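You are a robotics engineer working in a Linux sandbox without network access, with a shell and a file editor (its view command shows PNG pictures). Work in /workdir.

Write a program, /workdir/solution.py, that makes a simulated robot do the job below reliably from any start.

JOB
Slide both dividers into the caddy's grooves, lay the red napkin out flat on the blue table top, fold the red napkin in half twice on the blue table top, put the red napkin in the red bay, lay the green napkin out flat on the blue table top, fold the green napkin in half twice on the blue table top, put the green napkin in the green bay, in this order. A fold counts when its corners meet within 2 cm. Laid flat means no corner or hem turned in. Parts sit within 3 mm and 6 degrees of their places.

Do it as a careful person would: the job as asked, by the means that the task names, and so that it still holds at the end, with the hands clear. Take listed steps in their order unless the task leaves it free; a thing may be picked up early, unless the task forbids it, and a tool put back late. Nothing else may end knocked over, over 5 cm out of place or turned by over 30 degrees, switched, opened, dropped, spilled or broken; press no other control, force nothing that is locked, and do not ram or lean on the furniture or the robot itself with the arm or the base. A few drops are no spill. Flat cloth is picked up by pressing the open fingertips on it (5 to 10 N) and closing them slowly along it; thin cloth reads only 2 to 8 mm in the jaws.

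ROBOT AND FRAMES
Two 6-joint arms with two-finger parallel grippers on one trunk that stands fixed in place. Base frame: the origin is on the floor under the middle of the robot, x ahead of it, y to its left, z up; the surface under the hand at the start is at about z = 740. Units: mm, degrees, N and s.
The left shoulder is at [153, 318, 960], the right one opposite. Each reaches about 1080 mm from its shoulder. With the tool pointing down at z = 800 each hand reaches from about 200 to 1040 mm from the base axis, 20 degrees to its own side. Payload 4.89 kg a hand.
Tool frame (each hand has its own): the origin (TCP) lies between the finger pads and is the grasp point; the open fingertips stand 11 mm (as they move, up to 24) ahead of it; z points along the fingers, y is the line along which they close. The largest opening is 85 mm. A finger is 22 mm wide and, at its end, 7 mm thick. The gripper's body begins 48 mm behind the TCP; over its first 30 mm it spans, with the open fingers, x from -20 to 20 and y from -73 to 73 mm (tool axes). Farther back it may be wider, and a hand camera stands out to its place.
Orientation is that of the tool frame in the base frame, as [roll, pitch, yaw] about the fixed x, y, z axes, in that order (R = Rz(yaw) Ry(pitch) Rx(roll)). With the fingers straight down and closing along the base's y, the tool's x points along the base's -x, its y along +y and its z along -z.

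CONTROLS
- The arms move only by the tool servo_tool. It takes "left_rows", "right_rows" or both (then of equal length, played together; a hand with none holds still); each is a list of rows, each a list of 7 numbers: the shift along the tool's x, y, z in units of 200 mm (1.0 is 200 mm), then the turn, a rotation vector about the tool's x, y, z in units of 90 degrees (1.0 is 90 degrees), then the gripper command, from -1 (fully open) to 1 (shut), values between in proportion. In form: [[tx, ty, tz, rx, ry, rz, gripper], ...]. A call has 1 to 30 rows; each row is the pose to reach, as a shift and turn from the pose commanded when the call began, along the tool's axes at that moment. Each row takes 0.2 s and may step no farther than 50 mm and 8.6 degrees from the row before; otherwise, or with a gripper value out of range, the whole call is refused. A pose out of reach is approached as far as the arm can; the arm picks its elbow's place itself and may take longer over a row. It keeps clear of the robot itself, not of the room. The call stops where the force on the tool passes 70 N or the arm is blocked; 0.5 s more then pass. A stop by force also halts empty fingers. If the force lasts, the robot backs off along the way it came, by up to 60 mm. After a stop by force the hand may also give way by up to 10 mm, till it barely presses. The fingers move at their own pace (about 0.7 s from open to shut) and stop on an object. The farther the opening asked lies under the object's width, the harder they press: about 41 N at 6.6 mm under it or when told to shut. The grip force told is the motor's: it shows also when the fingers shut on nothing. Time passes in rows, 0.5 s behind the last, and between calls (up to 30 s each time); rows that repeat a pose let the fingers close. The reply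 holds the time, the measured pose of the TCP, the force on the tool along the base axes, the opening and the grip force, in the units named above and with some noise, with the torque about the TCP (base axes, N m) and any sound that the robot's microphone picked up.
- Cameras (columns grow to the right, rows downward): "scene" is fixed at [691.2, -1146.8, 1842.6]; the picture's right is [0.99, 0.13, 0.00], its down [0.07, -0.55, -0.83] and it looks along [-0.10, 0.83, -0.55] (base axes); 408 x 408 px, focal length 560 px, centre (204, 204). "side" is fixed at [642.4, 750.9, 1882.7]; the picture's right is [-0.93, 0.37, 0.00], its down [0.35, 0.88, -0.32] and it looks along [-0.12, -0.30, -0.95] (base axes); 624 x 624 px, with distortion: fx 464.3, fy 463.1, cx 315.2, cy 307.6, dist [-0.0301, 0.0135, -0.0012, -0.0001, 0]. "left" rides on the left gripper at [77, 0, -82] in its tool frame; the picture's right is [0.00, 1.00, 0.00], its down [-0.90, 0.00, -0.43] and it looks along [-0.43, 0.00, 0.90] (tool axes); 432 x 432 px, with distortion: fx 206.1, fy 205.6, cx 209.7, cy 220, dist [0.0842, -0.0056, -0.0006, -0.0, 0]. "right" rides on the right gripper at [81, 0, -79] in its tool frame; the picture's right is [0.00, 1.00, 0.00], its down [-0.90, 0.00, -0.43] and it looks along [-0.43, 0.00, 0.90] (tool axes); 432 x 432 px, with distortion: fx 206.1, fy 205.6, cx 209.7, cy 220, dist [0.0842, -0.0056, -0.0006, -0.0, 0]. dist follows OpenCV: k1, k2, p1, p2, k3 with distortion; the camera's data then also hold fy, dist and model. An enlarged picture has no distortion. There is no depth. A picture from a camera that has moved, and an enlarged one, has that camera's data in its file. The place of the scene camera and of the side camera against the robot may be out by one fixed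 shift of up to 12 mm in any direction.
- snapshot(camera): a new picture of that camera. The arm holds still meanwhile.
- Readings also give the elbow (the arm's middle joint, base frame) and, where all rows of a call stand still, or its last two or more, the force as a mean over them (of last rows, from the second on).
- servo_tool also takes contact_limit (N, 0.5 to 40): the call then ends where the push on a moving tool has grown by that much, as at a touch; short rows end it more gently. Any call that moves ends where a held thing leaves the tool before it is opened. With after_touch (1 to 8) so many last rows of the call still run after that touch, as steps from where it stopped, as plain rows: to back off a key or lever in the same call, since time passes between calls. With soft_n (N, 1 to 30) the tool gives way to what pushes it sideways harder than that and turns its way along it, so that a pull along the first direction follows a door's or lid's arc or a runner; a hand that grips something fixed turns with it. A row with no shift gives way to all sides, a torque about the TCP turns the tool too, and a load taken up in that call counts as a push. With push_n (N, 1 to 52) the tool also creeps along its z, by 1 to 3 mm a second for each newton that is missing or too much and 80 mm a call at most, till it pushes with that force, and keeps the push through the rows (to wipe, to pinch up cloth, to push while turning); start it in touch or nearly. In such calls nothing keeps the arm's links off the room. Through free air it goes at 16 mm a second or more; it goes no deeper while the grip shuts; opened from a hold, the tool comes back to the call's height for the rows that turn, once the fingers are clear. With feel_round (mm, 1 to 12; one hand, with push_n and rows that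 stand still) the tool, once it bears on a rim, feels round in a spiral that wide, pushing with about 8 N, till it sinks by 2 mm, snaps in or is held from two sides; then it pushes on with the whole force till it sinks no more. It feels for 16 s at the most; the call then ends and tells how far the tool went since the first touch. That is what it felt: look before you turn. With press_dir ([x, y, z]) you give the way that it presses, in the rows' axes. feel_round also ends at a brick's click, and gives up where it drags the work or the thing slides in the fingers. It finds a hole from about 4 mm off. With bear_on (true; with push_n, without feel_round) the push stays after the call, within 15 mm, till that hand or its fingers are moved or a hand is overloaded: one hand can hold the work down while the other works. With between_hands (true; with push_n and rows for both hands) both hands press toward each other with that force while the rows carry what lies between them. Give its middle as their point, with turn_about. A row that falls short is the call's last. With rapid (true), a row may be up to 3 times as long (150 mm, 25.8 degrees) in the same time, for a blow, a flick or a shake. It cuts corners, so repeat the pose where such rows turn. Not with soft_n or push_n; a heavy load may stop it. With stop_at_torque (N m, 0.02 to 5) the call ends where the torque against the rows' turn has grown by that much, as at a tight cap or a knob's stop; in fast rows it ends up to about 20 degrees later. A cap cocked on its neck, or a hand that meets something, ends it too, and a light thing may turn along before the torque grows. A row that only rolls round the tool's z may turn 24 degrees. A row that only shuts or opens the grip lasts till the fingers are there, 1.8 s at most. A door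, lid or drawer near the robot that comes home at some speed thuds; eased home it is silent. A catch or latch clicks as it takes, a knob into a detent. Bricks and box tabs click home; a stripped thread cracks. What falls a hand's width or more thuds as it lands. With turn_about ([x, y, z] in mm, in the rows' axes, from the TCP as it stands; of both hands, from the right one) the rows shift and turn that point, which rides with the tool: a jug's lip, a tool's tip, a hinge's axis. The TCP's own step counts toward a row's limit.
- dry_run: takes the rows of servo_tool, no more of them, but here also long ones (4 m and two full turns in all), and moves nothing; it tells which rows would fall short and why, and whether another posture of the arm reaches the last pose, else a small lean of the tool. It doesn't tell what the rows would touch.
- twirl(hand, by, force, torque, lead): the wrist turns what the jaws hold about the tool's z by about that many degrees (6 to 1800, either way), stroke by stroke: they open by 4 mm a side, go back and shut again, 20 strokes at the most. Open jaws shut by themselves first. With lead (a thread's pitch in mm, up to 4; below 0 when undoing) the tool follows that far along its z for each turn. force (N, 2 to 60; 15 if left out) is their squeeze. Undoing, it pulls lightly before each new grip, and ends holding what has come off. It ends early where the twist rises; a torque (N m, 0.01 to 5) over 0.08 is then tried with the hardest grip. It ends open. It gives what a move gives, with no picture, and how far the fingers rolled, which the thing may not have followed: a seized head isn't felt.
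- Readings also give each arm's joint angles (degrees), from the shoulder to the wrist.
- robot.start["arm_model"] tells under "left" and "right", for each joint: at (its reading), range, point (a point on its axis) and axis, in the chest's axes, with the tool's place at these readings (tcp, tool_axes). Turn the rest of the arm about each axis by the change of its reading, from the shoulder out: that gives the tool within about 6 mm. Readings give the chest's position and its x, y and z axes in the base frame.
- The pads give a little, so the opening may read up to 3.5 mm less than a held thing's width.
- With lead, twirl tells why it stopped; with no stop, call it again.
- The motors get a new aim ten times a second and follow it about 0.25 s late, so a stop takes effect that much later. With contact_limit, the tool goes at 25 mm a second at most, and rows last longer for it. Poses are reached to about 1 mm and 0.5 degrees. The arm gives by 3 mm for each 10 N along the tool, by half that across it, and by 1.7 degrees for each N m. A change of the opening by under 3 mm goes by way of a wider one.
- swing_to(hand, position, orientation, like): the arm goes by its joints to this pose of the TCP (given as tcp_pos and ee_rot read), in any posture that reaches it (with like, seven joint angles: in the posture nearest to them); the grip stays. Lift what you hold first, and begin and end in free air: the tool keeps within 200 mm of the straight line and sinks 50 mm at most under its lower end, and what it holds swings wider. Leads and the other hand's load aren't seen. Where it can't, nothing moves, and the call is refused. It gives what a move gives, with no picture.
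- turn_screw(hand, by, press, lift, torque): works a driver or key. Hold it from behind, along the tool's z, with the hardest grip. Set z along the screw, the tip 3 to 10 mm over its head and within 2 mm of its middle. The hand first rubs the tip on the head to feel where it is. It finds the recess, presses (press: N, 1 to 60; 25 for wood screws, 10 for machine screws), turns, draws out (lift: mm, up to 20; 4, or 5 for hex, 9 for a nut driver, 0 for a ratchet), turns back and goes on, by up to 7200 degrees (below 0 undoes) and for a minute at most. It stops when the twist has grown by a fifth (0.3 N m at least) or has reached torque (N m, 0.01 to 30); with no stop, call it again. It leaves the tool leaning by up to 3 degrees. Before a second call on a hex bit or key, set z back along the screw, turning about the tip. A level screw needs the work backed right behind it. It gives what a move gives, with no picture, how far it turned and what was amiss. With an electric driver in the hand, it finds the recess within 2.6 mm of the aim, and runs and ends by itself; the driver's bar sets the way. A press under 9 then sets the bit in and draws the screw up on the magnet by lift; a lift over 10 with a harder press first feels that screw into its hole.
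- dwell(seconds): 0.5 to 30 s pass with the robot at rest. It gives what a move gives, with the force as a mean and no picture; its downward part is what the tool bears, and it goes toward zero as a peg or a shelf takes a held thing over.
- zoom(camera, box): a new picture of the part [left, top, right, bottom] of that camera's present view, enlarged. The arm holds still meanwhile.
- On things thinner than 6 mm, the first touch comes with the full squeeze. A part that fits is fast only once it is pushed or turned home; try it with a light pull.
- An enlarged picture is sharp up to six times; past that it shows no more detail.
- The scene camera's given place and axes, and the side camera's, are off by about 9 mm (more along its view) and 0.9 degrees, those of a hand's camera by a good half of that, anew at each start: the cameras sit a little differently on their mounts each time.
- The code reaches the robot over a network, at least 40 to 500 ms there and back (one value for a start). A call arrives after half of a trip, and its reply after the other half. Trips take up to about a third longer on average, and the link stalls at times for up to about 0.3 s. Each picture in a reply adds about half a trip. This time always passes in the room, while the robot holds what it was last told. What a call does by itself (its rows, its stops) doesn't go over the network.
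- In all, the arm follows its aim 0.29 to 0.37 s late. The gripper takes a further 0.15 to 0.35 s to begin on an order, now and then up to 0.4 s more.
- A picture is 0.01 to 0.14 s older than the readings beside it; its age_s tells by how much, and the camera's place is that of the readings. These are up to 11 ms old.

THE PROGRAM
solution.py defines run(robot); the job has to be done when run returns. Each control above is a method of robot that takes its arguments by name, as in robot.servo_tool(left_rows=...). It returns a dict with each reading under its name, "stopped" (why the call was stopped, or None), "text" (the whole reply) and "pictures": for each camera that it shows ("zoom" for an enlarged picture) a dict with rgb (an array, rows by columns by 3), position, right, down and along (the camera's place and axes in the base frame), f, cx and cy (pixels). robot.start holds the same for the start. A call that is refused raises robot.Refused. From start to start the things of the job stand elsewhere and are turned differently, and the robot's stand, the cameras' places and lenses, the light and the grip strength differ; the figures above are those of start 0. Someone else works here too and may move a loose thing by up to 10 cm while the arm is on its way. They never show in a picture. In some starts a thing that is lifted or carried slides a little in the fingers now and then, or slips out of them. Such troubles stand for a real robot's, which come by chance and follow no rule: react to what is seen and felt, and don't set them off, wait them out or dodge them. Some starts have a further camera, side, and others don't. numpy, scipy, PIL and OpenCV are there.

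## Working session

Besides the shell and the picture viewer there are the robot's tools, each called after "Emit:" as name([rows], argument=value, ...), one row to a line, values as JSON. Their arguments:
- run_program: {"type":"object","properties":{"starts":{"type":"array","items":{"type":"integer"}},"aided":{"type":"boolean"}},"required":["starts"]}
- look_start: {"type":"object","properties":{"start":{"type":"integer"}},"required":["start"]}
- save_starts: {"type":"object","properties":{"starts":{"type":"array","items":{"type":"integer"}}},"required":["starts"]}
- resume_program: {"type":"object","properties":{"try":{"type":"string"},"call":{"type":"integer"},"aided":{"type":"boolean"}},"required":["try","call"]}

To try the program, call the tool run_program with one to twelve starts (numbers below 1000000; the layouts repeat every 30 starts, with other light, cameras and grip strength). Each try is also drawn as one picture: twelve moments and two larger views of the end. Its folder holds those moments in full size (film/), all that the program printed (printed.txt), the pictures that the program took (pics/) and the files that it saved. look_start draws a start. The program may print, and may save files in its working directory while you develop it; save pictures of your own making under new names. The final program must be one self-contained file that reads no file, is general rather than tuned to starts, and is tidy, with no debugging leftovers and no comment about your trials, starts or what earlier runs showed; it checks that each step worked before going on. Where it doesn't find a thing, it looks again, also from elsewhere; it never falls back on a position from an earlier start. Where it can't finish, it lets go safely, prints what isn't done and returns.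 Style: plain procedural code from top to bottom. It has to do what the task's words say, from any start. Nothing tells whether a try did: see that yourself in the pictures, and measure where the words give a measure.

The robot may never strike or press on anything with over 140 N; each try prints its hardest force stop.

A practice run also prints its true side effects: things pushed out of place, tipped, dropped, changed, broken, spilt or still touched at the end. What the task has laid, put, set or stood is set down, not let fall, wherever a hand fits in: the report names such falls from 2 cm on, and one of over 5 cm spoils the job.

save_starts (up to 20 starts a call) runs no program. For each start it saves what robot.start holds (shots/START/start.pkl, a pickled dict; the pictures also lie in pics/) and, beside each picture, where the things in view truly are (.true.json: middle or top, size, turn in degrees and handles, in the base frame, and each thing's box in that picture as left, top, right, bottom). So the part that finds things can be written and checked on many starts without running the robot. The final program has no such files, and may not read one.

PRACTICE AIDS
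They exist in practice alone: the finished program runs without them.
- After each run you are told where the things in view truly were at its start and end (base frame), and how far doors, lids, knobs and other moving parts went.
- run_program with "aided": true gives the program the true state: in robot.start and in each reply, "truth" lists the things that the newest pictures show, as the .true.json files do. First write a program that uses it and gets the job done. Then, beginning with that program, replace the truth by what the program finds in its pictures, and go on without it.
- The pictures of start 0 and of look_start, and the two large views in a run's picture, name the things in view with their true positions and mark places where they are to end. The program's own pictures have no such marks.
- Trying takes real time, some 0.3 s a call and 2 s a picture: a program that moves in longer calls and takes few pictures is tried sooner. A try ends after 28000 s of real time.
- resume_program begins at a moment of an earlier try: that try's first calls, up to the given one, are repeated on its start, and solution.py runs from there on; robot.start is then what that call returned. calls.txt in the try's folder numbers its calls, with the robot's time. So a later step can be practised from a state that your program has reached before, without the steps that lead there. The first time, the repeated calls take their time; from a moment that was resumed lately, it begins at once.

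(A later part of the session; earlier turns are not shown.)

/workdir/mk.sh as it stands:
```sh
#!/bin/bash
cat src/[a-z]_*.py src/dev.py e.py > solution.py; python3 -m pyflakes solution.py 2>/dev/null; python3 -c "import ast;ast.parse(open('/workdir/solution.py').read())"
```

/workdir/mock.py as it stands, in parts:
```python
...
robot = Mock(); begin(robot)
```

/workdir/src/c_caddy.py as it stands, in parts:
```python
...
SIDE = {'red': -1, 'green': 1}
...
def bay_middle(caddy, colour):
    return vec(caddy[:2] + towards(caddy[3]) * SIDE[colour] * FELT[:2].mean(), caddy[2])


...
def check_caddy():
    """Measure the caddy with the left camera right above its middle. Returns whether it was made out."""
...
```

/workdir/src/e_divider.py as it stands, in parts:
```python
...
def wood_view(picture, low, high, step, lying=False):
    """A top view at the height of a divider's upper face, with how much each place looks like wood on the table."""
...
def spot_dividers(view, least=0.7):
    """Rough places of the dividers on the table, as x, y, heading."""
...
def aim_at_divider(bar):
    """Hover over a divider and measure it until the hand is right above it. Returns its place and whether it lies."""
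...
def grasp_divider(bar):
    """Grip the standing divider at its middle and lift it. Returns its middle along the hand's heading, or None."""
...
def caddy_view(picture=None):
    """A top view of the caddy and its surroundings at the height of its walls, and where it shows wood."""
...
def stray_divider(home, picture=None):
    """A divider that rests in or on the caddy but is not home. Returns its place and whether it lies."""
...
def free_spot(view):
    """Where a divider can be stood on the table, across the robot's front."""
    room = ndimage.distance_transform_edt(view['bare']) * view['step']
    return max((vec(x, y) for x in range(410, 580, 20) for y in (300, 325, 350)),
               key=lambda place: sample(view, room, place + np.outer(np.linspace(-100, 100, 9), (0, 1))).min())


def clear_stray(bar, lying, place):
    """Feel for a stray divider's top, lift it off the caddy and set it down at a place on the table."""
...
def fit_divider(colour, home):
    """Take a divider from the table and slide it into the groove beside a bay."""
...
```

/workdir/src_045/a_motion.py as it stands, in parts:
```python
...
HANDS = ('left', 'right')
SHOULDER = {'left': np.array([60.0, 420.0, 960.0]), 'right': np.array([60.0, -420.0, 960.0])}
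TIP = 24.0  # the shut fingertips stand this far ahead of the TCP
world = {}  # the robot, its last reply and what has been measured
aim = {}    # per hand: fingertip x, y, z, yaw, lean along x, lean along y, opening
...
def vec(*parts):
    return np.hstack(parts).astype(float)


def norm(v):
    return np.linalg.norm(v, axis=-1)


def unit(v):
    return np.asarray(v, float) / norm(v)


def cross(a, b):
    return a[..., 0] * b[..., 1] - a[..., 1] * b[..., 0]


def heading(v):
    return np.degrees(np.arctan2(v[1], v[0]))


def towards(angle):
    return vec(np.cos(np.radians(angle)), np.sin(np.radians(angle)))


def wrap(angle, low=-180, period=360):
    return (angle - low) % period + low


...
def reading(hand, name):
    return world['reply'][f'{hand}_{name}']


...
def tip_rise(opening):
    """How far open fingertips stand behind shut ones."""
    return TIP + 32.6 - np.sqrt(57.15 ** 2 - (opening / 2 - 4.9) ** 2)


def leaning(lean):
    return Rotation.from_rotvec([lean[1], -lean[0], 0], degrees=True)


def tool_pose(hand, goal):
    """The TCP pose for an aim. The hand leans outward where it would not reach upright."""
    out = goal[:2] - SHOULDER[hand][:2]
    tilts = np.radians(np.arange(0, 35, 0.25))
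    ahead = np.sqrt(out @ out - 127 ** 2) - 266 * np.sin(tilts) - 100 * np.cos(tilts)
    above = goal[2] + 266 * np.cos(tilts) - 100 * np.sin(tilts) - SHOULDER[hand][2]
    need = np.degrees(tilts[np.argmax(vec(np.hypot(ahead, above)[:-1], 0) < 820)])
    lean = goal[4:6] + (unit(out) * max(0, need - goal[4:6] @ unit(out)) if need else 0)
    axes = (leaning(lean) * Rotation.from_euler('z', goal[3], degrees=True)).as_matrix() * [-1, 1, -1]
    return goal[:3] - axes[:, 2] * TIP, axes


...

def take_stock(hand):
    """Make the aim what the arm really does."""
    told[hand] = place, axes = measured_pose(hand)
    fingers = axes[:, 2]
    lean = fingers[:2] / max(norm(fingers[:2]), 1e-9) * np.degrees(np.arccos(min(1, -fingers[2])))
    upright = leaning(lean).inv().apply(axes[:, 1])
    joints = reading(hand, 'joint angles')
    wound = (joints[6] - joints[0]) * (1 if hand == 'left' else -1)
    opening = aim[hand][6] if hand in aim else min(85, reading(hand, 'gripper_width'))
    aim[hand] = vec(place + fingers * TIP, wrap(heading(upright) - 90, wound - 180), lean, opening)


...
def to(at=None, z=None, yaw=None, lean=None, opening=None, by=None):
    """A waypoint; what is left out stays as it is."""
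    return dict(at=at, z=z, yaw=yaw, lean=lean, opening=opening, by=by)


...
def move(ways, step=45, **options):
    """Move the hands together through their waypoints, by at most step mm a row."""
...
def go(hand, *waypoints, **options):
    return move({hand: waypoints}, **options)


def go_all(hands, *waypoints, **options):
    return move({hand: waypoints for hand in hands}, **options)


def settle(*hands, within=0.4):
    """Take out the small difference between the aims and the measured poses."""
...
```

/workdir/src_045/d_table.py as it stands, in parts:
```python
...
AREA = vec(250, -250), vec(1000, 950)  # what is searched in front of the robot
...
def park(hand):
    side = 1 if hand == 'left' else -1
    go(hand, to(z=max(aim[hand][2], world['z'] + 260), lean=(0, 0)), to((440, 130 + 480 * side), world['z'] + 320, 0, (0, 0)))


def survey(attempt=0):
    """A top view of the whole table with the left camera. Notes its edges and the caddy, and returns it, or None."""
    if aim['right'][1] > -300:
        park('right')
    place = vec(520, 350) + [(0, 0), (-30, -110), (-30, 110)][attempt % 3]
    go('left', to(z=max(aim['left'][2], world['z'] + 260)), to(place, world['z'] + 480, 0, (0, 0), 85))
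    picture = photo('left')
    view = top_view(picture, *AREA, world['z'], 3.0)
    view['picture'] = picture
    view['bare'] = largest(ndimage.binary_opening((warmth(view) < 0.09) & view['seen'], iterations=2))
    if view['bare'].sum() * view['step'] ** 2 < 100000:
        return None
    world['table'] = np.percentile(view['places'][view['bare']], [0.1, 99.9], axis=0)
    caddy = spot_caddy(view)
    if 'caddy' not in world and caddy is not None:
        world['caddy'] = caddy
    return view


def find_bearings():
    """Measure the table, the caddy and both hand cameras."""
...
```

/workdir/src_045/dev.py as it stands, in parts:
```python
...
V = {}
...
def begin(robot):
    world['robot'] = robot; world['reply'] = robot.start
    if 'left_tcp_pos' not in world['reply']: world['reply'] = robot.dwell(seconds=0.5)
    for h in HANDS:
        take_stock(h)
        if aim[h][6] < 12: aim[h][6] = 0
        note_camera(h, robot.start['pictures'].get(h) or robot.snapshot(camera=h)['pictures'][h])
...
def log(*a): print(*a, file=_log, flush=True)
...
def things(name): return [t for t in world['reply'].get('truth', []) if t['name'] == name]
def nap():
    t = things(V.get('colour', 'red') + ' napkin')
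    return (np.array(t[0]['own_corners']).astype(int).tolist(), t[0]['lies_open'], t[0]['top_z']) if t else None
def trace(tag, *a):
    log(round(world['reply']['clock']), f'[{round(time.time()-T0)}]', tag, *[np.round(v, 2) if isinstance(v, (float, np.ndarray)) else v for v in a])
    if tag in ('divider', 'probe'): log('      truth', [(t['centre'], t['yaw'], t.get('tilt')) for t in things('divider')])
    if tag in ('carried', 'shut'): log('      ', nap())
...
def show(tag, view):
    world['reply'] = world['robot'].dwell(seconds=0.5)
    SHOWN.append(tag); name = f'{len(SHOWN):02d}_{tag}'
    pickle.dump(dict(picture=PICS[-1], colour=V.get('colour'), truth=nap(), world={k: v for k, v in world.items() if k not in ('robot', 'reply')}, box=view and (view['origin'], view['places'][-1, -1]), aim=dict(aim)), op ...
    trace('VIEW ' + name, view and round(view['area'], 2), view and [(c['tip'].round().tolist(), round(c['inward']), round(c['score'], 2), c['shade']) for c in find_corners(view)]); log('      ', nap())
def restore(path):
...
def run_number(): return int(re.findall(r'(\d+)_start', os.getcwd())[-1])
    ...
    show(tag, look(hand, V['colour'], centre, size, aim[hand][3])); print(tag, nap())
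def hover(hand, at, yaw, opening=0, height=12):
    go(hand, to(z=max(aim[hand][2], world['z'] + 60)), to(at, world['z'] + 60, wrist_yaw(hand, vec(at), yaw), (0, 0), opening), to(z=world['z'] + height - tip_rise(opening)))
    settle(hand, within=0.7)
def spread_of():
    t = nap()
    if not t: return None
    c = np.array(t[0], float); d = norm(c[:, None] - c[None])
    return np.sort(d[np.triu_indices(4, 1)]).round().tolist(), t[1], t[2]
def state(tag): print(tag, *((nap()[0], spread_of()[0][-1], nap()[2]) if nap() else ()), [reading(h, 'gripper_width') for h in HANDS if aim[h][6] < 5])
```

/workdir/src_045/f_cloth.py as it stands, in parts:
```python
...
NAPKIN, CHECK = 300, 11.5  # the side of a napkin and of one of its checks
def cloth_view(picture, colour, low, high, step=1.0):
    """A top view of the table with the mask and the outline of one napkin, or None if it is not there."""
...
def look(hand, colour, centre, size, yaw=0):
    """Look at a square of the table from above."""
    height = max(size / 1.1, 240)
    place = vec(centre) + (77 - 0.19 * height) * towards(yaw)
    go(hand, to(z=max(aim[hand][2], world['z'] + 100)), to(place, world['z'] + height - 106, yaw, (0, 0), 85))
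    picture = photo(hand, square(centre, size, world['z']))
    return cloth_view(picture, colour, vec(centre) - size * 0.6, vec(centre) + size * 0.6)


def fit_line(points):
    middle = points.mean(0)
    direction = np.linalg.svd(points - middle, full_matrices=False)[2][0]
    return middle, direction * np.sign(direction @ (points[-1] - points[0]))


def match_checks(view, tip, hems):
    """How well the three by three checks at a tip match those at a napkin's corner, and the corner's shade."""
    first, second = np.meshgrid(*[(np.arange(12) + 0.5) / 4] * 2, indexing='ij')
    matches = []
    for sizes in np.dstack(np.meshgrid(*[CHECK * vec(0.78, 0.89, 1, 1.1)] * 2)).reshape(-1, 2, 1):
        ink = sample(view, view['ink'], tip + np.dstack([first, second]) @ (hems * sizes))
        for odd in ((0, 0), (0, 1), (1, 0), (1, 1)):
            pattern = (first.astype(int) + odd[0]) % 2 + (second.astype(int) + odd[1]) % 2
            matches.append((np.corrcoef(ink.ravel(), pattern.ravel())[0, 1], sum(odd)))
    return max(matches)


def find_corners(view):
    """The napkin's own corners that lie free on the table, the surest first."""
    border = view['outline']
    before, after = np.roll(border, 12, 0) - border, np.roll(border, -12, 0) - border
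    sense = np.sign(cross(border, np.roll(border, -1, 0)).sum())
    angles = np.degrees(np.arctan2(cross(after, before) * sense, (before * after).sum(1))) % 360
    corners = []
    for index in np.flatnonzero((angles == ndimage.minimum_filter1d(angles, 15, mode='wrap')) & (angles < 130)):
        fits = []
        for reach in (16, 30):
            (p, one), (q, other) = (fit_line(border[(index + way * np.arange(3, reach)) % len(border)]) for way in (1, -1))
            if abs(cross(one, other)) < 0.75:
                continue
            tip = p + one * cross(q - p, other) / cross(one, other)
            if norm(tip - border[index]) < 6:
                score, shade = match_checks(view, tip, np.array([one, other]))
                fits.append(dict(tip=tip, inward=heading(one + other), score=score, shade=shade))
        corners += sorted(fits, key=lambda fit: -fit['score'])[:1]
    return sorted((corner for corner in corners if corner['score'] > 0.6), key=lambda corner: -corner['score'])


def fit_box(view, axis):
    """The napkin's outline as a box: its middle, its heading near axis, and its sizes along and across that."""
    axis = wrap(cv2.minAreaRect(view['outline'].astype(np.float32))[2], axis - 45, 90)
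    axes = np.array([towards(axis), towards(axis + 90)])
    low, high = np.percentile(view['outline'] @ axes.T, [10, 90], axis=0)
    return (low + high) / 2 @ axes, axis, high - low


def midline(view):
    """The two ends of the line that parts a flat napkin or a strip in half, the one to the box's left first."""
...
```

```bash
cd /workdir; python3 - <<'E'
p='src/a_motion.py'; s=open(p).read()
a=s.index('def tool_pose'); b=s.index('def take_stock')
s=s[:a]+'''def wrist_middle(hand, place):
    """The yaw at which the wrist is in the middle of its range, with the hand at this place."""
    out = place - SHOULDER[hand][:2]
    return heading(out) + np.degrees(np.arcsin(127 / norm(out))) * (1 if hand == 'left' else -1)


def wrist_yaw(hand, place, yaw):
    """The yaw, or the nearest to it, that the wrist can take at this place."""
    middle = wrist_middle(hand, place)
    return middle + np.clip(wrap(yaw - middle), -163, 163)


def tool_pose(hand, goal):
    """The TCP pose for an aim. The hand leans outward where it would not reach upright."""
    out = goal[:2] - SHOULDER[hand][:2]
    tilts = np.radians(np.arange(0, 35, 0.25))
    ahead = np.sqrt(out @ out - 127 ** 2) - 266 * np.sin(tilts) - 100 * np.cos(tilts)
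    above = goal[2] + 266 * np.cos(tilts) - 100 * np.sin(tilts) - SHOULDER[hand][2]
    need = np.degrees(tilts[np.argmax(vec(np.hypot(ahead, above)[:-1], 0) < 810)])
    lean = goal[4:6] + (unit(out) * max(0, need - goal[4:6] @ unit(out)) if need else 0)
    yaw = np.clip(goal[3], *(wrist_middle(hand, goal[:2]) + vec(-166, 166)))
    axes = (leaning(lean) * Rotation.from_euler('z', yaw, degrees=True)).as_matrix() * [-1, 1, -1]
    return goal[:3] - axes[:, 2] * TIP, axes


'''+s[b:]
open(p,'w').write(s)

p='src/d_table.py'; s=open(p).read()
s=s.replace('''    go(hand, to(z=max(aim[hand][2], world['z'] + 260), lean=(0, 0)), to((440, 130 + 480 * side), world['z'] + 320, 0, (0, 0)))''',
'''    go(hand, to(z=max(aim[hand][2], world['z'] + 130), lean=(0, 0)))
    go(hand, to((440, 130 + 480 * side), world['z'] + 320, 0, (0, 0)))''')
s=s.replace('''            park('right')
            if done:
                return True''','''            park('right')
            if done and check_caddy():
                world['empty caddy'] = caddy_view()
                return True''')
open(p,'w').write(s)

p='src/f_cloth.py'; s=open(p).read()
s=s.replace('''    go(hand, to(z=max(aim[hand][2], world['z'] + 100)), to(place, world['z'] + height - 106, yaw, (0, 0), 85))''',
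'''    go(hand, to(z=max(aim[hand][2], world['z'] + 100)), to(place, world['z'] + height - 106, yaw, (0, 0), 85))''')
s=s.replace('''def match_checks(''','''def meeting_point(view, index, steps):
    """Where the outline's two straight stretches on either side of a point would meet, and their two directions."""
    border = view['outline']
    (p, one), (q, other) = (fit_line(border[(index + way * steps) % len(border)]) for way in (1, -1))
    if abs(cross(one, other)) < 0.75:
        return None, None
    return p + one * cross(q - p, other) / cross(one, other), np.array([one, other])


def hem_corner(view, near):
    """The corner that two long hems make about the point near, and by how much the cloth ends short of it."""
    tip, hems = meeting_point(view, np.argmin(norm(view['outline'] - near)), np.arange(38, 88))
    if tip is None:
        return None
    return dict(tip=tip, inward=heading(hems.sum(0)), short=norm(view['outline'] - tip).min())


def match_checks(''')
s=s.replace('''            (p, one), (q, other) = (fit_line(border[(index + way * np.arange(3, reach)) % len(border)]) for way in (1, -1))
            if abs(cross(one, other)) < 0.75:
                continue
            tip = p + one * cross(q - p, other) / cross(one, other)
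            if norm(tip - border[index]) < 6:
                score, shade = match_checks(view, tip, np.array([one, other]))
                fits.append(dict(tip=tip, inward=heading(one + other), score=score, shade=shade))
''','''            tip, hems = meeting_point(view, index, np.arange(3, reach))
            if tip is not None and norm(tip - border[index]) < 6:
                fits.append(dict(tip=tip, inward=heading(hems.sum(0)), score=match_checks(view, tip, hems)))
''')
s=s.replace(''', and the corner's shade."""''','''."""''').replace("matches.append((np.corrcoef(ink.ravel(), pattern.ravel())[0, 1], sum(odd)))","matches.append(np.corrcoef(ink.ravel(), pattern.ravel())[0, 1])")
open(p,'w').write(s)
p='src/dev.py'; s=open(p).read()
s=s.replace(", round(c['score'], 2), c['shade'])",", round(c['score'], 2))")
s=s.replace("if k not in ('robot', 'reply')}","if k not in ('robot', 'reply', 'empty caddy')}")
a=s.index('def hover'); b=s.index('def spread_of'); s=s[:a]+s[b:]
a=s.index('def state')
s=s[:a]+'''def state(tag): log('STATE', round(world['reply']['clock']), tag, *((nap()[0], spread_of()[0][-1], nap()[2]) if nap() else ()), [reading(h, 'gripper_width') for h in HANDS if aim[h][6] < 5])
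'''
open(p,'w').write(s)
E
cat > src/g_handle.py <<'E'
# ---------------------------------------------------------------- handling cloth

def spot(point, yaw, slide=(0, 0)):
    """Where a pinch ends. With slide, one finger stays at the point and the other opens that way."""
    return vec(point), yaw, vec(slide)


def finger_path(place, openings, depth):
    """Waypoints that keep the fingertips this deep under the cloth's face while the opening changes."""
    point, yaw, slide = place
    return [to(point + slide * opening / 2, world['z'] + 1 - depth - tip_rise(opening), yaw, (0, 0), opening)
            for opening in openings]


def holds_cloth(*hands, least=0.5):
    return all(reading(hand, 'gripper_width') > least for hand in hands)


def hover(spots, opening, height=70):
    """Bring the open fingertips just over their spots. Returns whether they got there."""
    if move({hand: finger_path(place, [opening], -height) + finger_path(place, [opening], -10)
             for hand, place in spots.items()}):
        return False
    settle(*spots, within=1.0)
    return True


def sweep(spots, opening, end):
    """Press the open fingertips on the cloth with about 7 N and close them along it. Returns why they stopped."""
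    move({hand: finger_path(place, [opening], 2.5) for hand, place in spots.items()}, step=4.5)
    depth = {hand: 2.5 + np.clip((7 - reading(hand, 'force')[2]) / 2.5, -4, 2) for hand in spots}
    openings = np.linspace(opening, end, int((opening - end) / 5) + 1)
    stopped = move({hand: finger_path(place, openings, depth[hand]) for hand, place in spots.items()})
    trace('shut', {hand: (round(depth[hand], 1), reading(hand, 'force')[2], reading(hand, 'gripper_width'), reading(hand, 'grip_force')) for hand in spots})
    return stopped


def tighten(hands, stopped=None):
    """Shut again the hands whose grip has not come to its full force."""
    for _ in range(2):
        loose = [hand for hand in hands if stopped or reading(hand, 'grip_force') < 15]
        if loose:
            stopped = go_all(loose, to(opening=4), to(opening=0), to(), to())
            trace('again', {hand: (reading(hand, 'gripper_width'), reading(hand, 'grip_force')) for hand in loose})


def pinch(spots, opening, tries=3):
    """Pinch the cloth up at a spot for each hand. Returns whether every hand has cloth."""
    for height in (70, 20, 20)[:tries]:
        if not hover(spots, opening, height):
            return False
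        tighten(spots, sweep(spots, opening, 0))
        spots = {hand: place for hand, place in spots.items() if not holds_cloth(hand, least=1.0)}
        if not spots:
            return True
        go_all(spots, to(opening=opening), to(by=(0, 0, 20)))
        opening += 6
    return False


def carry(ways, step):
    """Move hands that hold cloth. Returns whether they got there and still hold it."""
    stopped = move(ways, step=step)
    trace('carried', {hand: (aim[hand][:3].round().tolist(), reading(hand, 'gripper_width')) for hand in ways})
    return not stopped and holds_cloth(*ways)


def abreast(gap, *poses):
    """Ways for both hands side by side. A pose is the middle, the height, the heading from right to left and a lean."""
    return {hand: [to(vec(middle) + side * gap / 2 * towards(axis), world['z'] + height, axis - 90 - 90 * side, lean or (0, 0))
                   for middle, height, axis, *lean in poses] for hand, side in (('left', 1), ('right', -1))}


def smooth_out(slides, opening=48, pull=0):
    """Undo a pinch: open the fingers on the table, with the inner one still, so that the cloth is spread again."""
    spots = {hand: spot(aim[hand][:2], aim[hand][3], slide) for hand, slide in slides.items()}
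    move({hand: finger_path(place, [0], 1.5) for hand, place in spots.items()}, step=3)
    move({hand: finger_path(place, np.repeat(np.arange(6, opening + 1, 6), 2), 2) for hand, place in spots.items()})
    if pull:
        move({hand: [to(by=vec(pull * slide, 0))] for hand, slide in slides.items()}, step=4)
    go_all(slides, to(by=(0, 0, 12)), to(by=(0, 0, 60)), step=15)


def put_down():
    """Lower whatever cloth the hands hold onto the table, let go of it and rise clear."""
    holding = [hand for hand in HANDS if aim[hand][6] < 5 and holds_cloth(hand)]
    lifted = [hand for hand in holding if aim[hand][2] > world['z'] + 40]
    trace('put down', holding, lifted)
    if len(lifted) == 2:
        go_all(HANDS, to(z=world['z'] + 270, lean=(0, 0)), step=30)
        move(abreast(min(norm(aim['left'][:2] - aim['right'][:2]), 300), ((450, 340), 270, 90), ((600, 340), 14, 90)), step=30)
    for hand in HANDS:
        if hand not in lifted:
            go(hand, to(opening=40), to(), to(z=max(aim[hand][2], world['z'] + 130)))
            if lifted:
                park(hand)
    if len(lifted) == 1:
        go(lifted[0], to(z=world['z'] + 300, lean=(0, 0)), to((460, 260), world['z'] + 360), to((620, 300), world['z'] + 14), step=30)
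    if lifted:
        go_all(lifted, to(opening=40), to(), to(), to(z=world['z'] + 130))
    park('right')


E
cat > src/h_napkin.py <<'E'
# ---------------------------------------------------------------- laying a napkin out

def find_napkin(colour):
    """Find a napkin on the table and look at it closely. Returns the view, or None."""
    for attempt in range(3):
        view = survey(attempt)
        view = view and cloth_view(view['picture'], colour, *world['table'], 2.0)
        if view:
            low, high = view['outline'].min(0), view['outline'].max(0)
            view = look('left', colour, (low + high) / 2, (high - low).max() + 80)
        if view:
            return view
    return None


def corner_spot(hand, corner):
    point = corner['tip'] + V.get('inset', 45) * towards(corner['inward'])
    return spot(point, wrist_yaw(hand, point, corner['inward'] + (90 if hand == 'left' else -90)))


def find_tail(colour, corner):
    """Lift the napkin beside a corner and trail it over the table. Returns the corner that then lies at its far end."""
    z = world['z']
    point = corner['tip'] + 62 * towards(corner['inward'] - 45) + 22 * towards(corner['inward'] + 45)
    if not pinch({'left': spot(point, wrist_yaw('left', point, corner['inward'] + 90))}, 36):
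        return None
    clear = vec(max(point[0], 430), np.clip(point[1], 260, 520))
    if not carry({'left': [to(z=z + 160), to(clear, z + 400), to((410, 240), z + 390, -45), *[to()] * 4]}, 40):
        return None
    if not carry({'left': [to((415, 245), z + 345), to((650, 470), z + 40), to((690, 510), z + 6)]}, 35):
        return None
    view = look('right', colour, (500, 270), 330, 45)
    show('kite', view)
    tails = [tail for tail in (find_corners(view) if view else []) if 270 < norm(tail['tip'] - aim['left'][:2]) < 400]
    return tails[0] if tails else None


def find_apex(colour, tail):
    """Take the tail too and lay the napkin down as a triangle. Returns the corner at its top."""
    z, half = world['z'], (330 - V.get('inset', 45)) / 2 + 2
    if not pinch({'right': corner_spot('right', tail)}, 42):
        return None
    far = V.get('far', 740)
    if not carry({'left': [to(by=(-15, -25, 100)), to((far, 310 + half), z + 260, 0), to((far, 330 + half))],
                  'right': [to(z=z + 100), to((far, 330 - half), z + 260, 0)]}, 35):
        return None
    if not carry({hand: [to(by=(-10, 0, -40)), to(by=(-130, 0, -55)), to(by=(-150, 15, -135)), to(by=(450 - far - 20, 5, -24))]
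                  for hand in HANDS} if far > 740 else
                 {hand: [to(by=(-10, 0, -40)), to(by=(-120, 0, -55)), to(by=(-150, 15, -135)), to((410, 350 + side * half), z + 6)]
                  for hand, side in (('left', 1), ('right', -1))}, 30):
        return None
    go('left', to(opening=30), to(by=(0, 0, 60)))
    view = look('left', colour, (530, 380), 360)
    show('triangle', view)
    if not view:
        return None
    top = view['outline'][np.argmax(view['outline'][:, 0])]
    apexes = [corner for corner in find_corners(view) if norm(corner['tip'] - top) < 30] + [hem_corner(view, top)]
    apexes = [apex for apex in apexes if apex and 200 < norm(apex['tip'] - aim['right'][:2]) < 300]
    trace('apexes', apexes)
    return apexes[0] if apexes else None


def lay_by_corners(apex):
    """Take a second corner, lift the napkin by both and lay it out on the table."""
    z, inset = world['z'], V.get('inset', 45)
    half = NAPKIN / 2 - (inset + 21) / np.sqrt(2)
    if not pinch({'left': corner_spot('left', apex)}, 42):
        return False
    if not carry({'left': [to(by=(-25, 0, 120)), to((380, 350 + half), z + 320, -45)],
                  'right': [to(by=(0, 25, 120)), to((380, 350 - half), z + 320, 45)]}, 35):
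        return False
    outward = {'left': towards(45), 'right': towards(-45)}
    back = V.get('back', 0)
    if not carry({hand: [to(by=(10, 0, -45)), to(by=(90, 0, -55)), to(by=(170, 0, -185)), to(by=(30, 0, -5 if back else -15)),
                         to(by=vec(-back * outward[hand], -24 if back else -14))] for hand in HANDS}, 30):
        return False
    smooth_out(outward, pull=back)
    park('right')
    return True


def spread_out(colour, view):
    """Starting from one free corner, get hold of the opposite one, then of one beside that, and lay the napkin out."""
    corners = find_corners(view)
    if not corners:
        tip = view['outline'][np.argmax(norm(view['outline'] - view['middle']))]
        corners = [dict(tip=tip, inward=heading(view['middle'] - tip))]
    tail = find_tail(colour, corners[0])
    apex = tail and find_apex(colour, tail)
    return bool(apex) and lay_by_corners(apex)


def uncurl(corner):
    """Take a corner that stands up and bend its crease the other way. Returns whether there was such a corner."""
    z, inward = world['z'], towards(corner['inward'])
    hinge = corner['tip'] + max(corner['short'], 20) * inward
    yaw = wrist_yaw('left', hinge, corner['inward'] - 90)
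    go('left', to(hinge + 8 * inward, z + 70, yaw, (0, 0), 44), to(z=z + 35))
    settle('left', within=0.7)
    go('left', to(z=z + 5 - tip_rise(44)), step=8)
    go('left', to(hinge + inward, z + 5, opening=0), to(), to(), to(), step=2)
    caught = holds_cloth('left')
    trace('uncurl', reading('left', 'gripper_width'))
    if caught:
        arc = [to(hinge + ahead * inward, z + height) for ahead, height in ((20, 32), (45, 42), (75, 25))]
        go('left', *arc, to(hinge + 85 * inward, z + 1.5), to(), *arc[::-1], to(opening=24), to(), to(hinge - 15 * inward), step=10)
    go('left', to(z=z + 60))
    return caught


def rub_out(corner):
    """Push the cloth inward over a corner that is tucked under, so that it comes out, and draw it back."""
    inward = towards(corner['inward'])
    place = spot(corner['tip'] + max(50, corner['short'] * 2) * inward, wrist_yaw('left', corner['tip'], corner['inward'] - 90))
    if hover({'left': place}, 10):
        go('left', *finger_path(place, [10], 1.5), step=4)
        go('left', to(by=vec(60 * inward, 0)), to(by=vec(-65 * inward, 0)), to(by=(0, 0, 30)), step=8)
    trace('rubbed')


def mend_corner(colour, near, inward):
    """Look at a corner of the spread napkin from above and turn it out if need be. Returns whether it lies flat."""
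    for attempt in range(4):
        view = look('left', colour, near + 46 * towards(inward), 240, wrist_yaw('left', near, inward))
        corner = view and hem_corner(view, near)
        show('corner', view); trace('corner', corner)
        if not corner or corner['short'] > 42 or attempt == 3:
            break
        if corner['short'] < 5:
            return True
        if attempt == 1 or not uncurl(corner):
            rub_out(corner)
    return bool(corner) and corner['short'] < 8


def is_box(view, axis, sizes, over, under):
    """Whether the napkin's outline fills a box of about these sizes."""
    view['box'] = box = fit_box(view, axis)
    trace('box', box, view['area'] * NAPKIN ** 2 / np.prod(box[2]))
    fits = ((box[2] < vec(sizes) + over) & (box[2] > vec(sizes) - under)).all()
    return fits and view['area'] * NAPKIN ** 2 > 0.93 * np.prod(box[2])


def lay_flat(colour):
    """Lay a napkin out flat. Returns a view of it, or None."""
    for _ in range(V.get('tries', 6)):
        view = find_napkin(colour)
        show('heap', view)
        if not view:
            return None
        if not spread_out(colour, view):
            put_down()
            continue
        view = look('left', colour, (560, 350), 420)
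        show('laid', view)
        if not view or not is_box(view, 0, (NAPKIN, NAPKIN), 20, 22):
            continue
        middle, axis, sizes = view['box']
        if all(mend_corner(colour, middle - norm(sizes) / 2 * towards(axis + turn), axis + turn) for turn in (135, 45, -45, -135)):
            view = look('left', colour, middle, 420)
            show('flat', view)
            if view and is_box(view, 0, (NAPKIN, NAPKIN), 15, 12):
                return view
    return None


E
cat > src/i_fold.py <<'E'
# ---------------------------------------------------------------- folding and stowing

def fold_once(colour, view):
    """Pinch the flat napkin up along its middle and lay it over. Returns a view of the strip, or None."""
    left, right = midline(view)
    axis = heading(left - right)
    left, right = left - 14 * towards(axis), right + 14 * towards(axis)
    trace('fold 1 at', left, right)
    if not pinch({'left': spot(left, axis - 180), 'right': spot(right, axis)}, 36):
        return None
    gap = norm(left - right)
    if not carry(abreast(gap, ((left + right) / 2, 158, axis), ((595, 345), 158, 90)), 20):
        return None
    if not carry(abreast(gap, ((595, 345), 138, 90), ((555, 345), 118, 90), ((440, 345), 8, 90), ((415, 345), 5, 90)), 15):
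        return None
    go_all(HANDS, to(opening=20), to(), to(by=(-6, 0, 3)), to(by=(-25, 0, 2)), to(by=(0, 0, 50)), step=8)
    park('right')
    view = look('left', colour, (490, 345), 380)
    show('strip', view); state('strip')
    return view if view and is_box(view, 90, (NAPKIN, NAPKIN / 2), 25, 25) else None


def fold_again(colour, view):
    """Gather the strip up across its middle and draw it over the table's edge. Returns a view of the packet, or None."""
    left, right = midline(view)
    middle, axis, gap = (left + right) / 2, heading(left - right) % 360, 127
    trace('fold 2 at', left, right)
    spots = {'left': spot(middle + gap / 2 * towards(axis), axis - 180), 'right': spot(middle - gap / 2 * towards(axis), axis)}
    first, second = V.get('w2', (76, 76))
    if move(abreast(gap + 40, (middle, 160, axis))) or not hover(spots, first):
        return None
    sweep(spots, first, 18); state('gathered')
    move({hand: finger_path(place, [18, *np.linspace(18, second, 4)], -6) for hand, place in spots.items()})
    tighten(HANDS, sweep(spots, second, 0)); state('shut')
    free = NAPKIN / 2 - (first - 18 + second) / 2
    if not carry(abreast(gap, (middle, free + 37, axis)), 20):
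        return None
    state('hang')
    swing = [(middle + (vec(400, 290) - middle) * part, 150, axis + (90 - axis) * part) for part in np.arange(1, 10) / 9]
    edge = world['table'][0][0]
    if not carry(abreast(gap, *swing, ((edge - 17, 290), 140, 90, -25, 0), ((edge - 17, 290), 20, 90, -25, 0)), 20):
        return None
    lean = V.get('end lean', 0)
    if not carry(abreast(gap, ((edge + 11, 290), 13, 90, -25, 0), ((edge + 71, 290), 10, 90, -25, 0),
                         ((edge + free + 43, 290), 8 - lean / 12, 90, lean, 0), ((edge + free + 63, 290), 5 - lean / 6, 90, lean, 0)), 15):
        return None
    state('laid')
    if lean:
        go_all(HANDS, to(opening=20, by=(0, 0, 4)), to(), to(by=(15, 0, 18)), to(by=(45, 0, 10)), to(by=(10, 0, 50)), step=8)
    else:
        go_all(HANDS, to(opening=20, by=(0, 0, 3)), to(), to(by=(0, 0, 25)), to(by=(45, 0, 10)), to(by=(10, 0, 50)), step=8)
    park('right')
    view = look('left', colour, (480, 290), 260)
    show('packet', view); state('packet')
    return view if view and is_box(view, 0, (NAPKIN / 2, NAPKIN / 2), 50, 50) else None


def scoop(feet, along, lean=25, opening=44):
    """Take the packet's closed edge: one fingertip slides up to it on the table, the other comes down on it."""
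    sine, cosine = np.sin(np.radians(lean)), np.cos(np.radians(lean))

    def ways(*stages):
        return {hand: [to(foot + (ahead - wide / 2 * cosine - tip_rise(wide) * sine) * along,
                          world['z'] + height + 1.5 + (7 + wide / 2) * sine - tip_rise(wide) * cosine, yaw, -lean * along, wide)
                       for ahead, height, wide in stages] for hand, (foot, yaw) in feet.items()}

    if move(ways((55, 100, opening), (55, 30, opening), (50, 3, opening))):
        return False
    settle(*feet, within=1.0)
    move(ways((48, 0, opening), (15, 0, opening)), step=6)
    tighten(feet, move(ways(*[(2 + 13 * part, 0, opening * part) for part in (*np.linspace(1, 0, 9), 0, 0)])))
    state('scooped')
    return holds_cloth(*feet, least=1.5)


def stow(colour, view):
    """Take the folded napkin by its last crease and draw it over the wall into its bay."""
    middle, axis, sizes = view['box']
    along, across, gap = towards(axis), towards(axis + 90), 127
    kind = V.get('stow', 'two')
    foot = middle + (sizes[0] / 2 - V.get('foot', 20)) * along
    bay, turn = bay_middle(world['caddy'], colour)[:2], wrap(world['caddy'][3], -90, 180)
    if kind == 'corner':
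        z = world['z']
        along = towards(axis + 45)
        foot = middle + (norm(sizes) / 2 - 36) * along
        if not scoop({'left': (foot, axis - 45)}, along):
            return False
        if not carry({'left': [to(foot - 30 * along, z + 70, lean=-10 * along), to(foot - 110 * along, z + 180, lean=(0, 0)), to(foot - 130 * along, z + 260)]}, 25):
            return False
        state('hang')
        way = turn + (-135 if colour == 'red' else -45)
        yaw = wrist_yaw('left', bay, way - 90)
        if not carry({'left': [to(bay - 215 * towards(way), z + 260, yaw)]}, 30):
            return False
        if not carry({'left': [to(bay + ahead * towards(way), z + height) for ahead, height in
                               ((-205, 200), (-150, 175), (-70, 130), (-10, 70), (20, 26), (80, 18))]}, 15):
            return False
        state('in')
        go('left', to(opening=14, by=(0, 0, 2)), to(), to(by=(0, 0, 25)), to(by=(0, 0, 90)))
    else:
        hands = HANDS if kind != 'one' else ['left']
        gap = gap if kind != 'one' else 0
        pair = lambda *poses: {hand: abreast(gap, *poses)[hand] for hand in hands}
        feet = {hand: (foot + side * gap / 2 * across, axis - 90 * side) for hand, side in zip(hands, (1, -1))}
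        if kind != 'one':
            move(abreast(gap + 30, (foot + 40 * along, 150, axis + 90)))
        if kind == 'hook':
            if not pinch({hand: spot(point - 10 * along, yaw, along) for hand, (point, yaw) in feet.items()}, 52, tries=1):
                return False
            state('scooped')
        elif not scoop(feet, along, 40 if kind == 'one' else 25):
            return False
        if not carry(pair((foot - 30 * along, 60, axis + 90, *(-15 * along)), (foot - 80 * along, 150, axis + 90), (foot - 90 * along, 220, axis + 90)), 25):
            return False
        state('hang')
        way = [(bay + ahead * towards(turn), height, turn + 90)
               for ahead, height in ((-122, 220), (-122, 145), (-85, 142), (-45, 122), (-12, 85), (5, 45), (15, 20), (64, 16))]
        if not (carry(pair(way[0]), 30) and carry(pair(*way[1:]), 15)):
            return False
        state('in')
        go_all(hands, to(opening=12, by=(0, 0, 2)), to(), to(by=(0, 0, 25)), to(by=(0, 0, 90)))
    park('right')
    show('bay', look('left', colour, bay, 260)); state('bay')
    return True


E
cat > e.py <<'E'
def stage_stray(kind):
    view = survey(); bar, _ = aim_at_divider(min(spot_dividers(wood_view(view['picture'], *AREA, 3.0)), key=lambda b: b[0]))
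    if grasp_divider(bar) is None: return
    at, lean = {0: ((570, 100), 0), 1: ((500, 110), 30), 2: ((600, 210), 30), 3: ((720, 45), 10)}[kind]
    go('left', to(at, 838, -95 if kind < 3 else -90), step=30); go('left', to(lean=(lean, 0), z=822), step=10); go('left', to(opening=60), to(), to(), to(z=900), to(lean=(0, 0)))
    log('staged', [(t['centre'], t['yaw'], t.get('tilt')) for t in things('divider')])
    view = survey(); bar, lying = stray_divider([]); trace('divider', bar, lying)
    if bar is not None: clear_stray(bar, lying, free_spot(view))
def run(robot):
    begin(robot); n = run_number(); V['cap'] = 950; V['tries'] = 3
    ok = find_bearings(); trace('bearings', ok, world['caddy'], world['table'].tolist())
    if n % 3 == 0: stage_stray(n // 3 % 4)
    try:
        home = []
        for c in SIDE:
            ok = fit_divider(c, home); trace('fitted', c, ok); home += [c] * ok
        print('dividers', home, round(world['reply']['clock']))
        for k, colour in enumerate(SIDE):
            V['colour'] = colour
            V['inset'], V['back'] = ((45, 15), (45, 0), (34, 0))[(n + k) % 3]
            V['stow'] = ('two', 'corner', 'hook', 'one')[(n + 2 * k) % 4]
            V['end lean'] = (0, -25)[(n // 4 + k) % 2]; V['w2'] = ((76, 76), (60, 60))[n // 2 % 2]
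            log('VARIANT', V)
            view = lay_flat(colour); print(colour, 'flat', bool(view), round(world['reply']['clock']))
            view = view and fold_once(colour, view)
            view = view and fold_again(colour, view); print(' packet', view and spread_of())
            if not (view and stow(colour, view)): put_down(); break
            print(' bay', V['stow'], spread_of())
    except Timeout: print('cap')
E
./mk.sh; cat > /tmp/t.py <<'E'
exec(open('/workdir/mock.py').read())
print(find_bearings(), world['caddy'], world['table'], robot.t)
robot.held=10; robot.bars=[(570,100,-88,0),(692,323,-92,0)]
view=survey(); bar,l=stray_divider([]); print(bar,l); clear_stray(bar,l,free_spot(view))
robot.bars=[]; robot.held=2
for colour,poly,kinds in (('red',(490,680,-11,130,170),('two','corner','hook','one')),('green',(740,660,8,130,170),('two','corner','one'))):
    V['colour']=colour; robot.polys=[poly+(colour,)]; V['back']=15*(colour=='red'); V['end lean']=-25*(colour=='red')
    view=find_napkin(colour)
    _look=look
    def look(hand,colour,centre,size,yaw=0):
        robot.polys=[(555,275,0,120,120,colour)] if hand=='right' else [(500,345,45,170,170,colour)]
        return _look(hand,colour,centre,size,yaw)
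    _f=find_corners; find_corners=lambda v: sorted(_f(v),key=lambda c: min(norm(c['tip']-(495,215)),norm(c['tip']-(618,345))))
    print(spread_out(colour,view), robot.t); look=_look; find_corners=_f
    robot.polys=[(562,347,3,300,300,colour)]; view=look('left',colour,(560,350),420); print(is_box(view,0,(300,300),20,22))
    middle, axis, sizes = view['box']
    for turn in (135,45,-45,-135):
        near=middle - norm(sizes) / 2 * towards(axis + turn); print(mend_corner(colour, near, axis + turn))
        c=dict(tip=near,inward=axis+turn,short=22); uncurl(c); rub_out(c)
    robot.polys=[(478,347,-2,150,300,colour)]; view=fold_once(colour,view); print(bool(view),robot.t)
    robot.polys=[(476,290,1,150,150,colour)]; view=fold_again(colour,view); print(bool(view),robot.t)
    for V['stow'] in kinds: print(V['stow'], stow(colour,view), robot.t)
    put_down()
E
python3 /tmp/t.py 2>&1 | tail -40; grep "corner {" /tmp/log.txt | head -4
```

```text
True [589.   45.2 746.    0.1] [[331. -88.]
 [880. 848.]] 55.900000000000006
[569.   93.2 -88. ] False
True 178.70000000000002
True
True
True
True
True
True 329.5999999999999
True 375.59999999999985
two True 408.1999999999999
corner True 442.59999999999985
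hook True 473.7999999999999
one True 502.5999999999999
True 589.5999999999998
True
True
True
True
True
True 740.4999999999994
True 786.0999999999995
two True 818.8999999999995
corner True 851.2999999999996
one True 880.2999999999996
187 [4] corner {'tip': array([720.3, 204.9]), 'inward': 138.13898517798, 'short': 0.8974737114208505}
214 [5] corner {'tip': array([419.9, 188.8]), 'inward': 48.2064472718591, 'short': 0.8052108917116922}
241 [5] corner {'tip': array([403.9, 489.6]), 'inward': -42.046077013234935, 'short': 1.0457336624781115}
269 [5] corner {'tip': array([704. , 505.2]), 'inward': -131.7518172975998, 'short': 1.3833607296331123}
```

```bash
cd /workdir; tail -8 runs/044_start4/solution.py | cut -c1-250; sed -i "s/V\['cap'\] = 950/V['cap'] = 900/" e.py; ./mk.sh
```

```text
    move(abreast(gap, way[0]), step=30); move(abreast(gap, *way[1:]), step=15); state('in')
    go_all(HANDS, to(opening=16, by=(0, 0, 2)), to(), to(by=(16, 0, 22)), to(by=(8, 0, 25)), to(by=(0, 0, 80), lean=(0, 0))); park('right')
    show('bay', look('left', colour, bay, 260)); state('bay')
def run(robot):
    begin(robot); w = 85; free = 113 - (w - 76) / 2
    view = fold2(from_strip(), w, lean=22); side_photo(view['middle'])
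    foot = vec(392 + free, 290)
    regrasp(foot, 90); into_bay('red', foot, 90, free)
```

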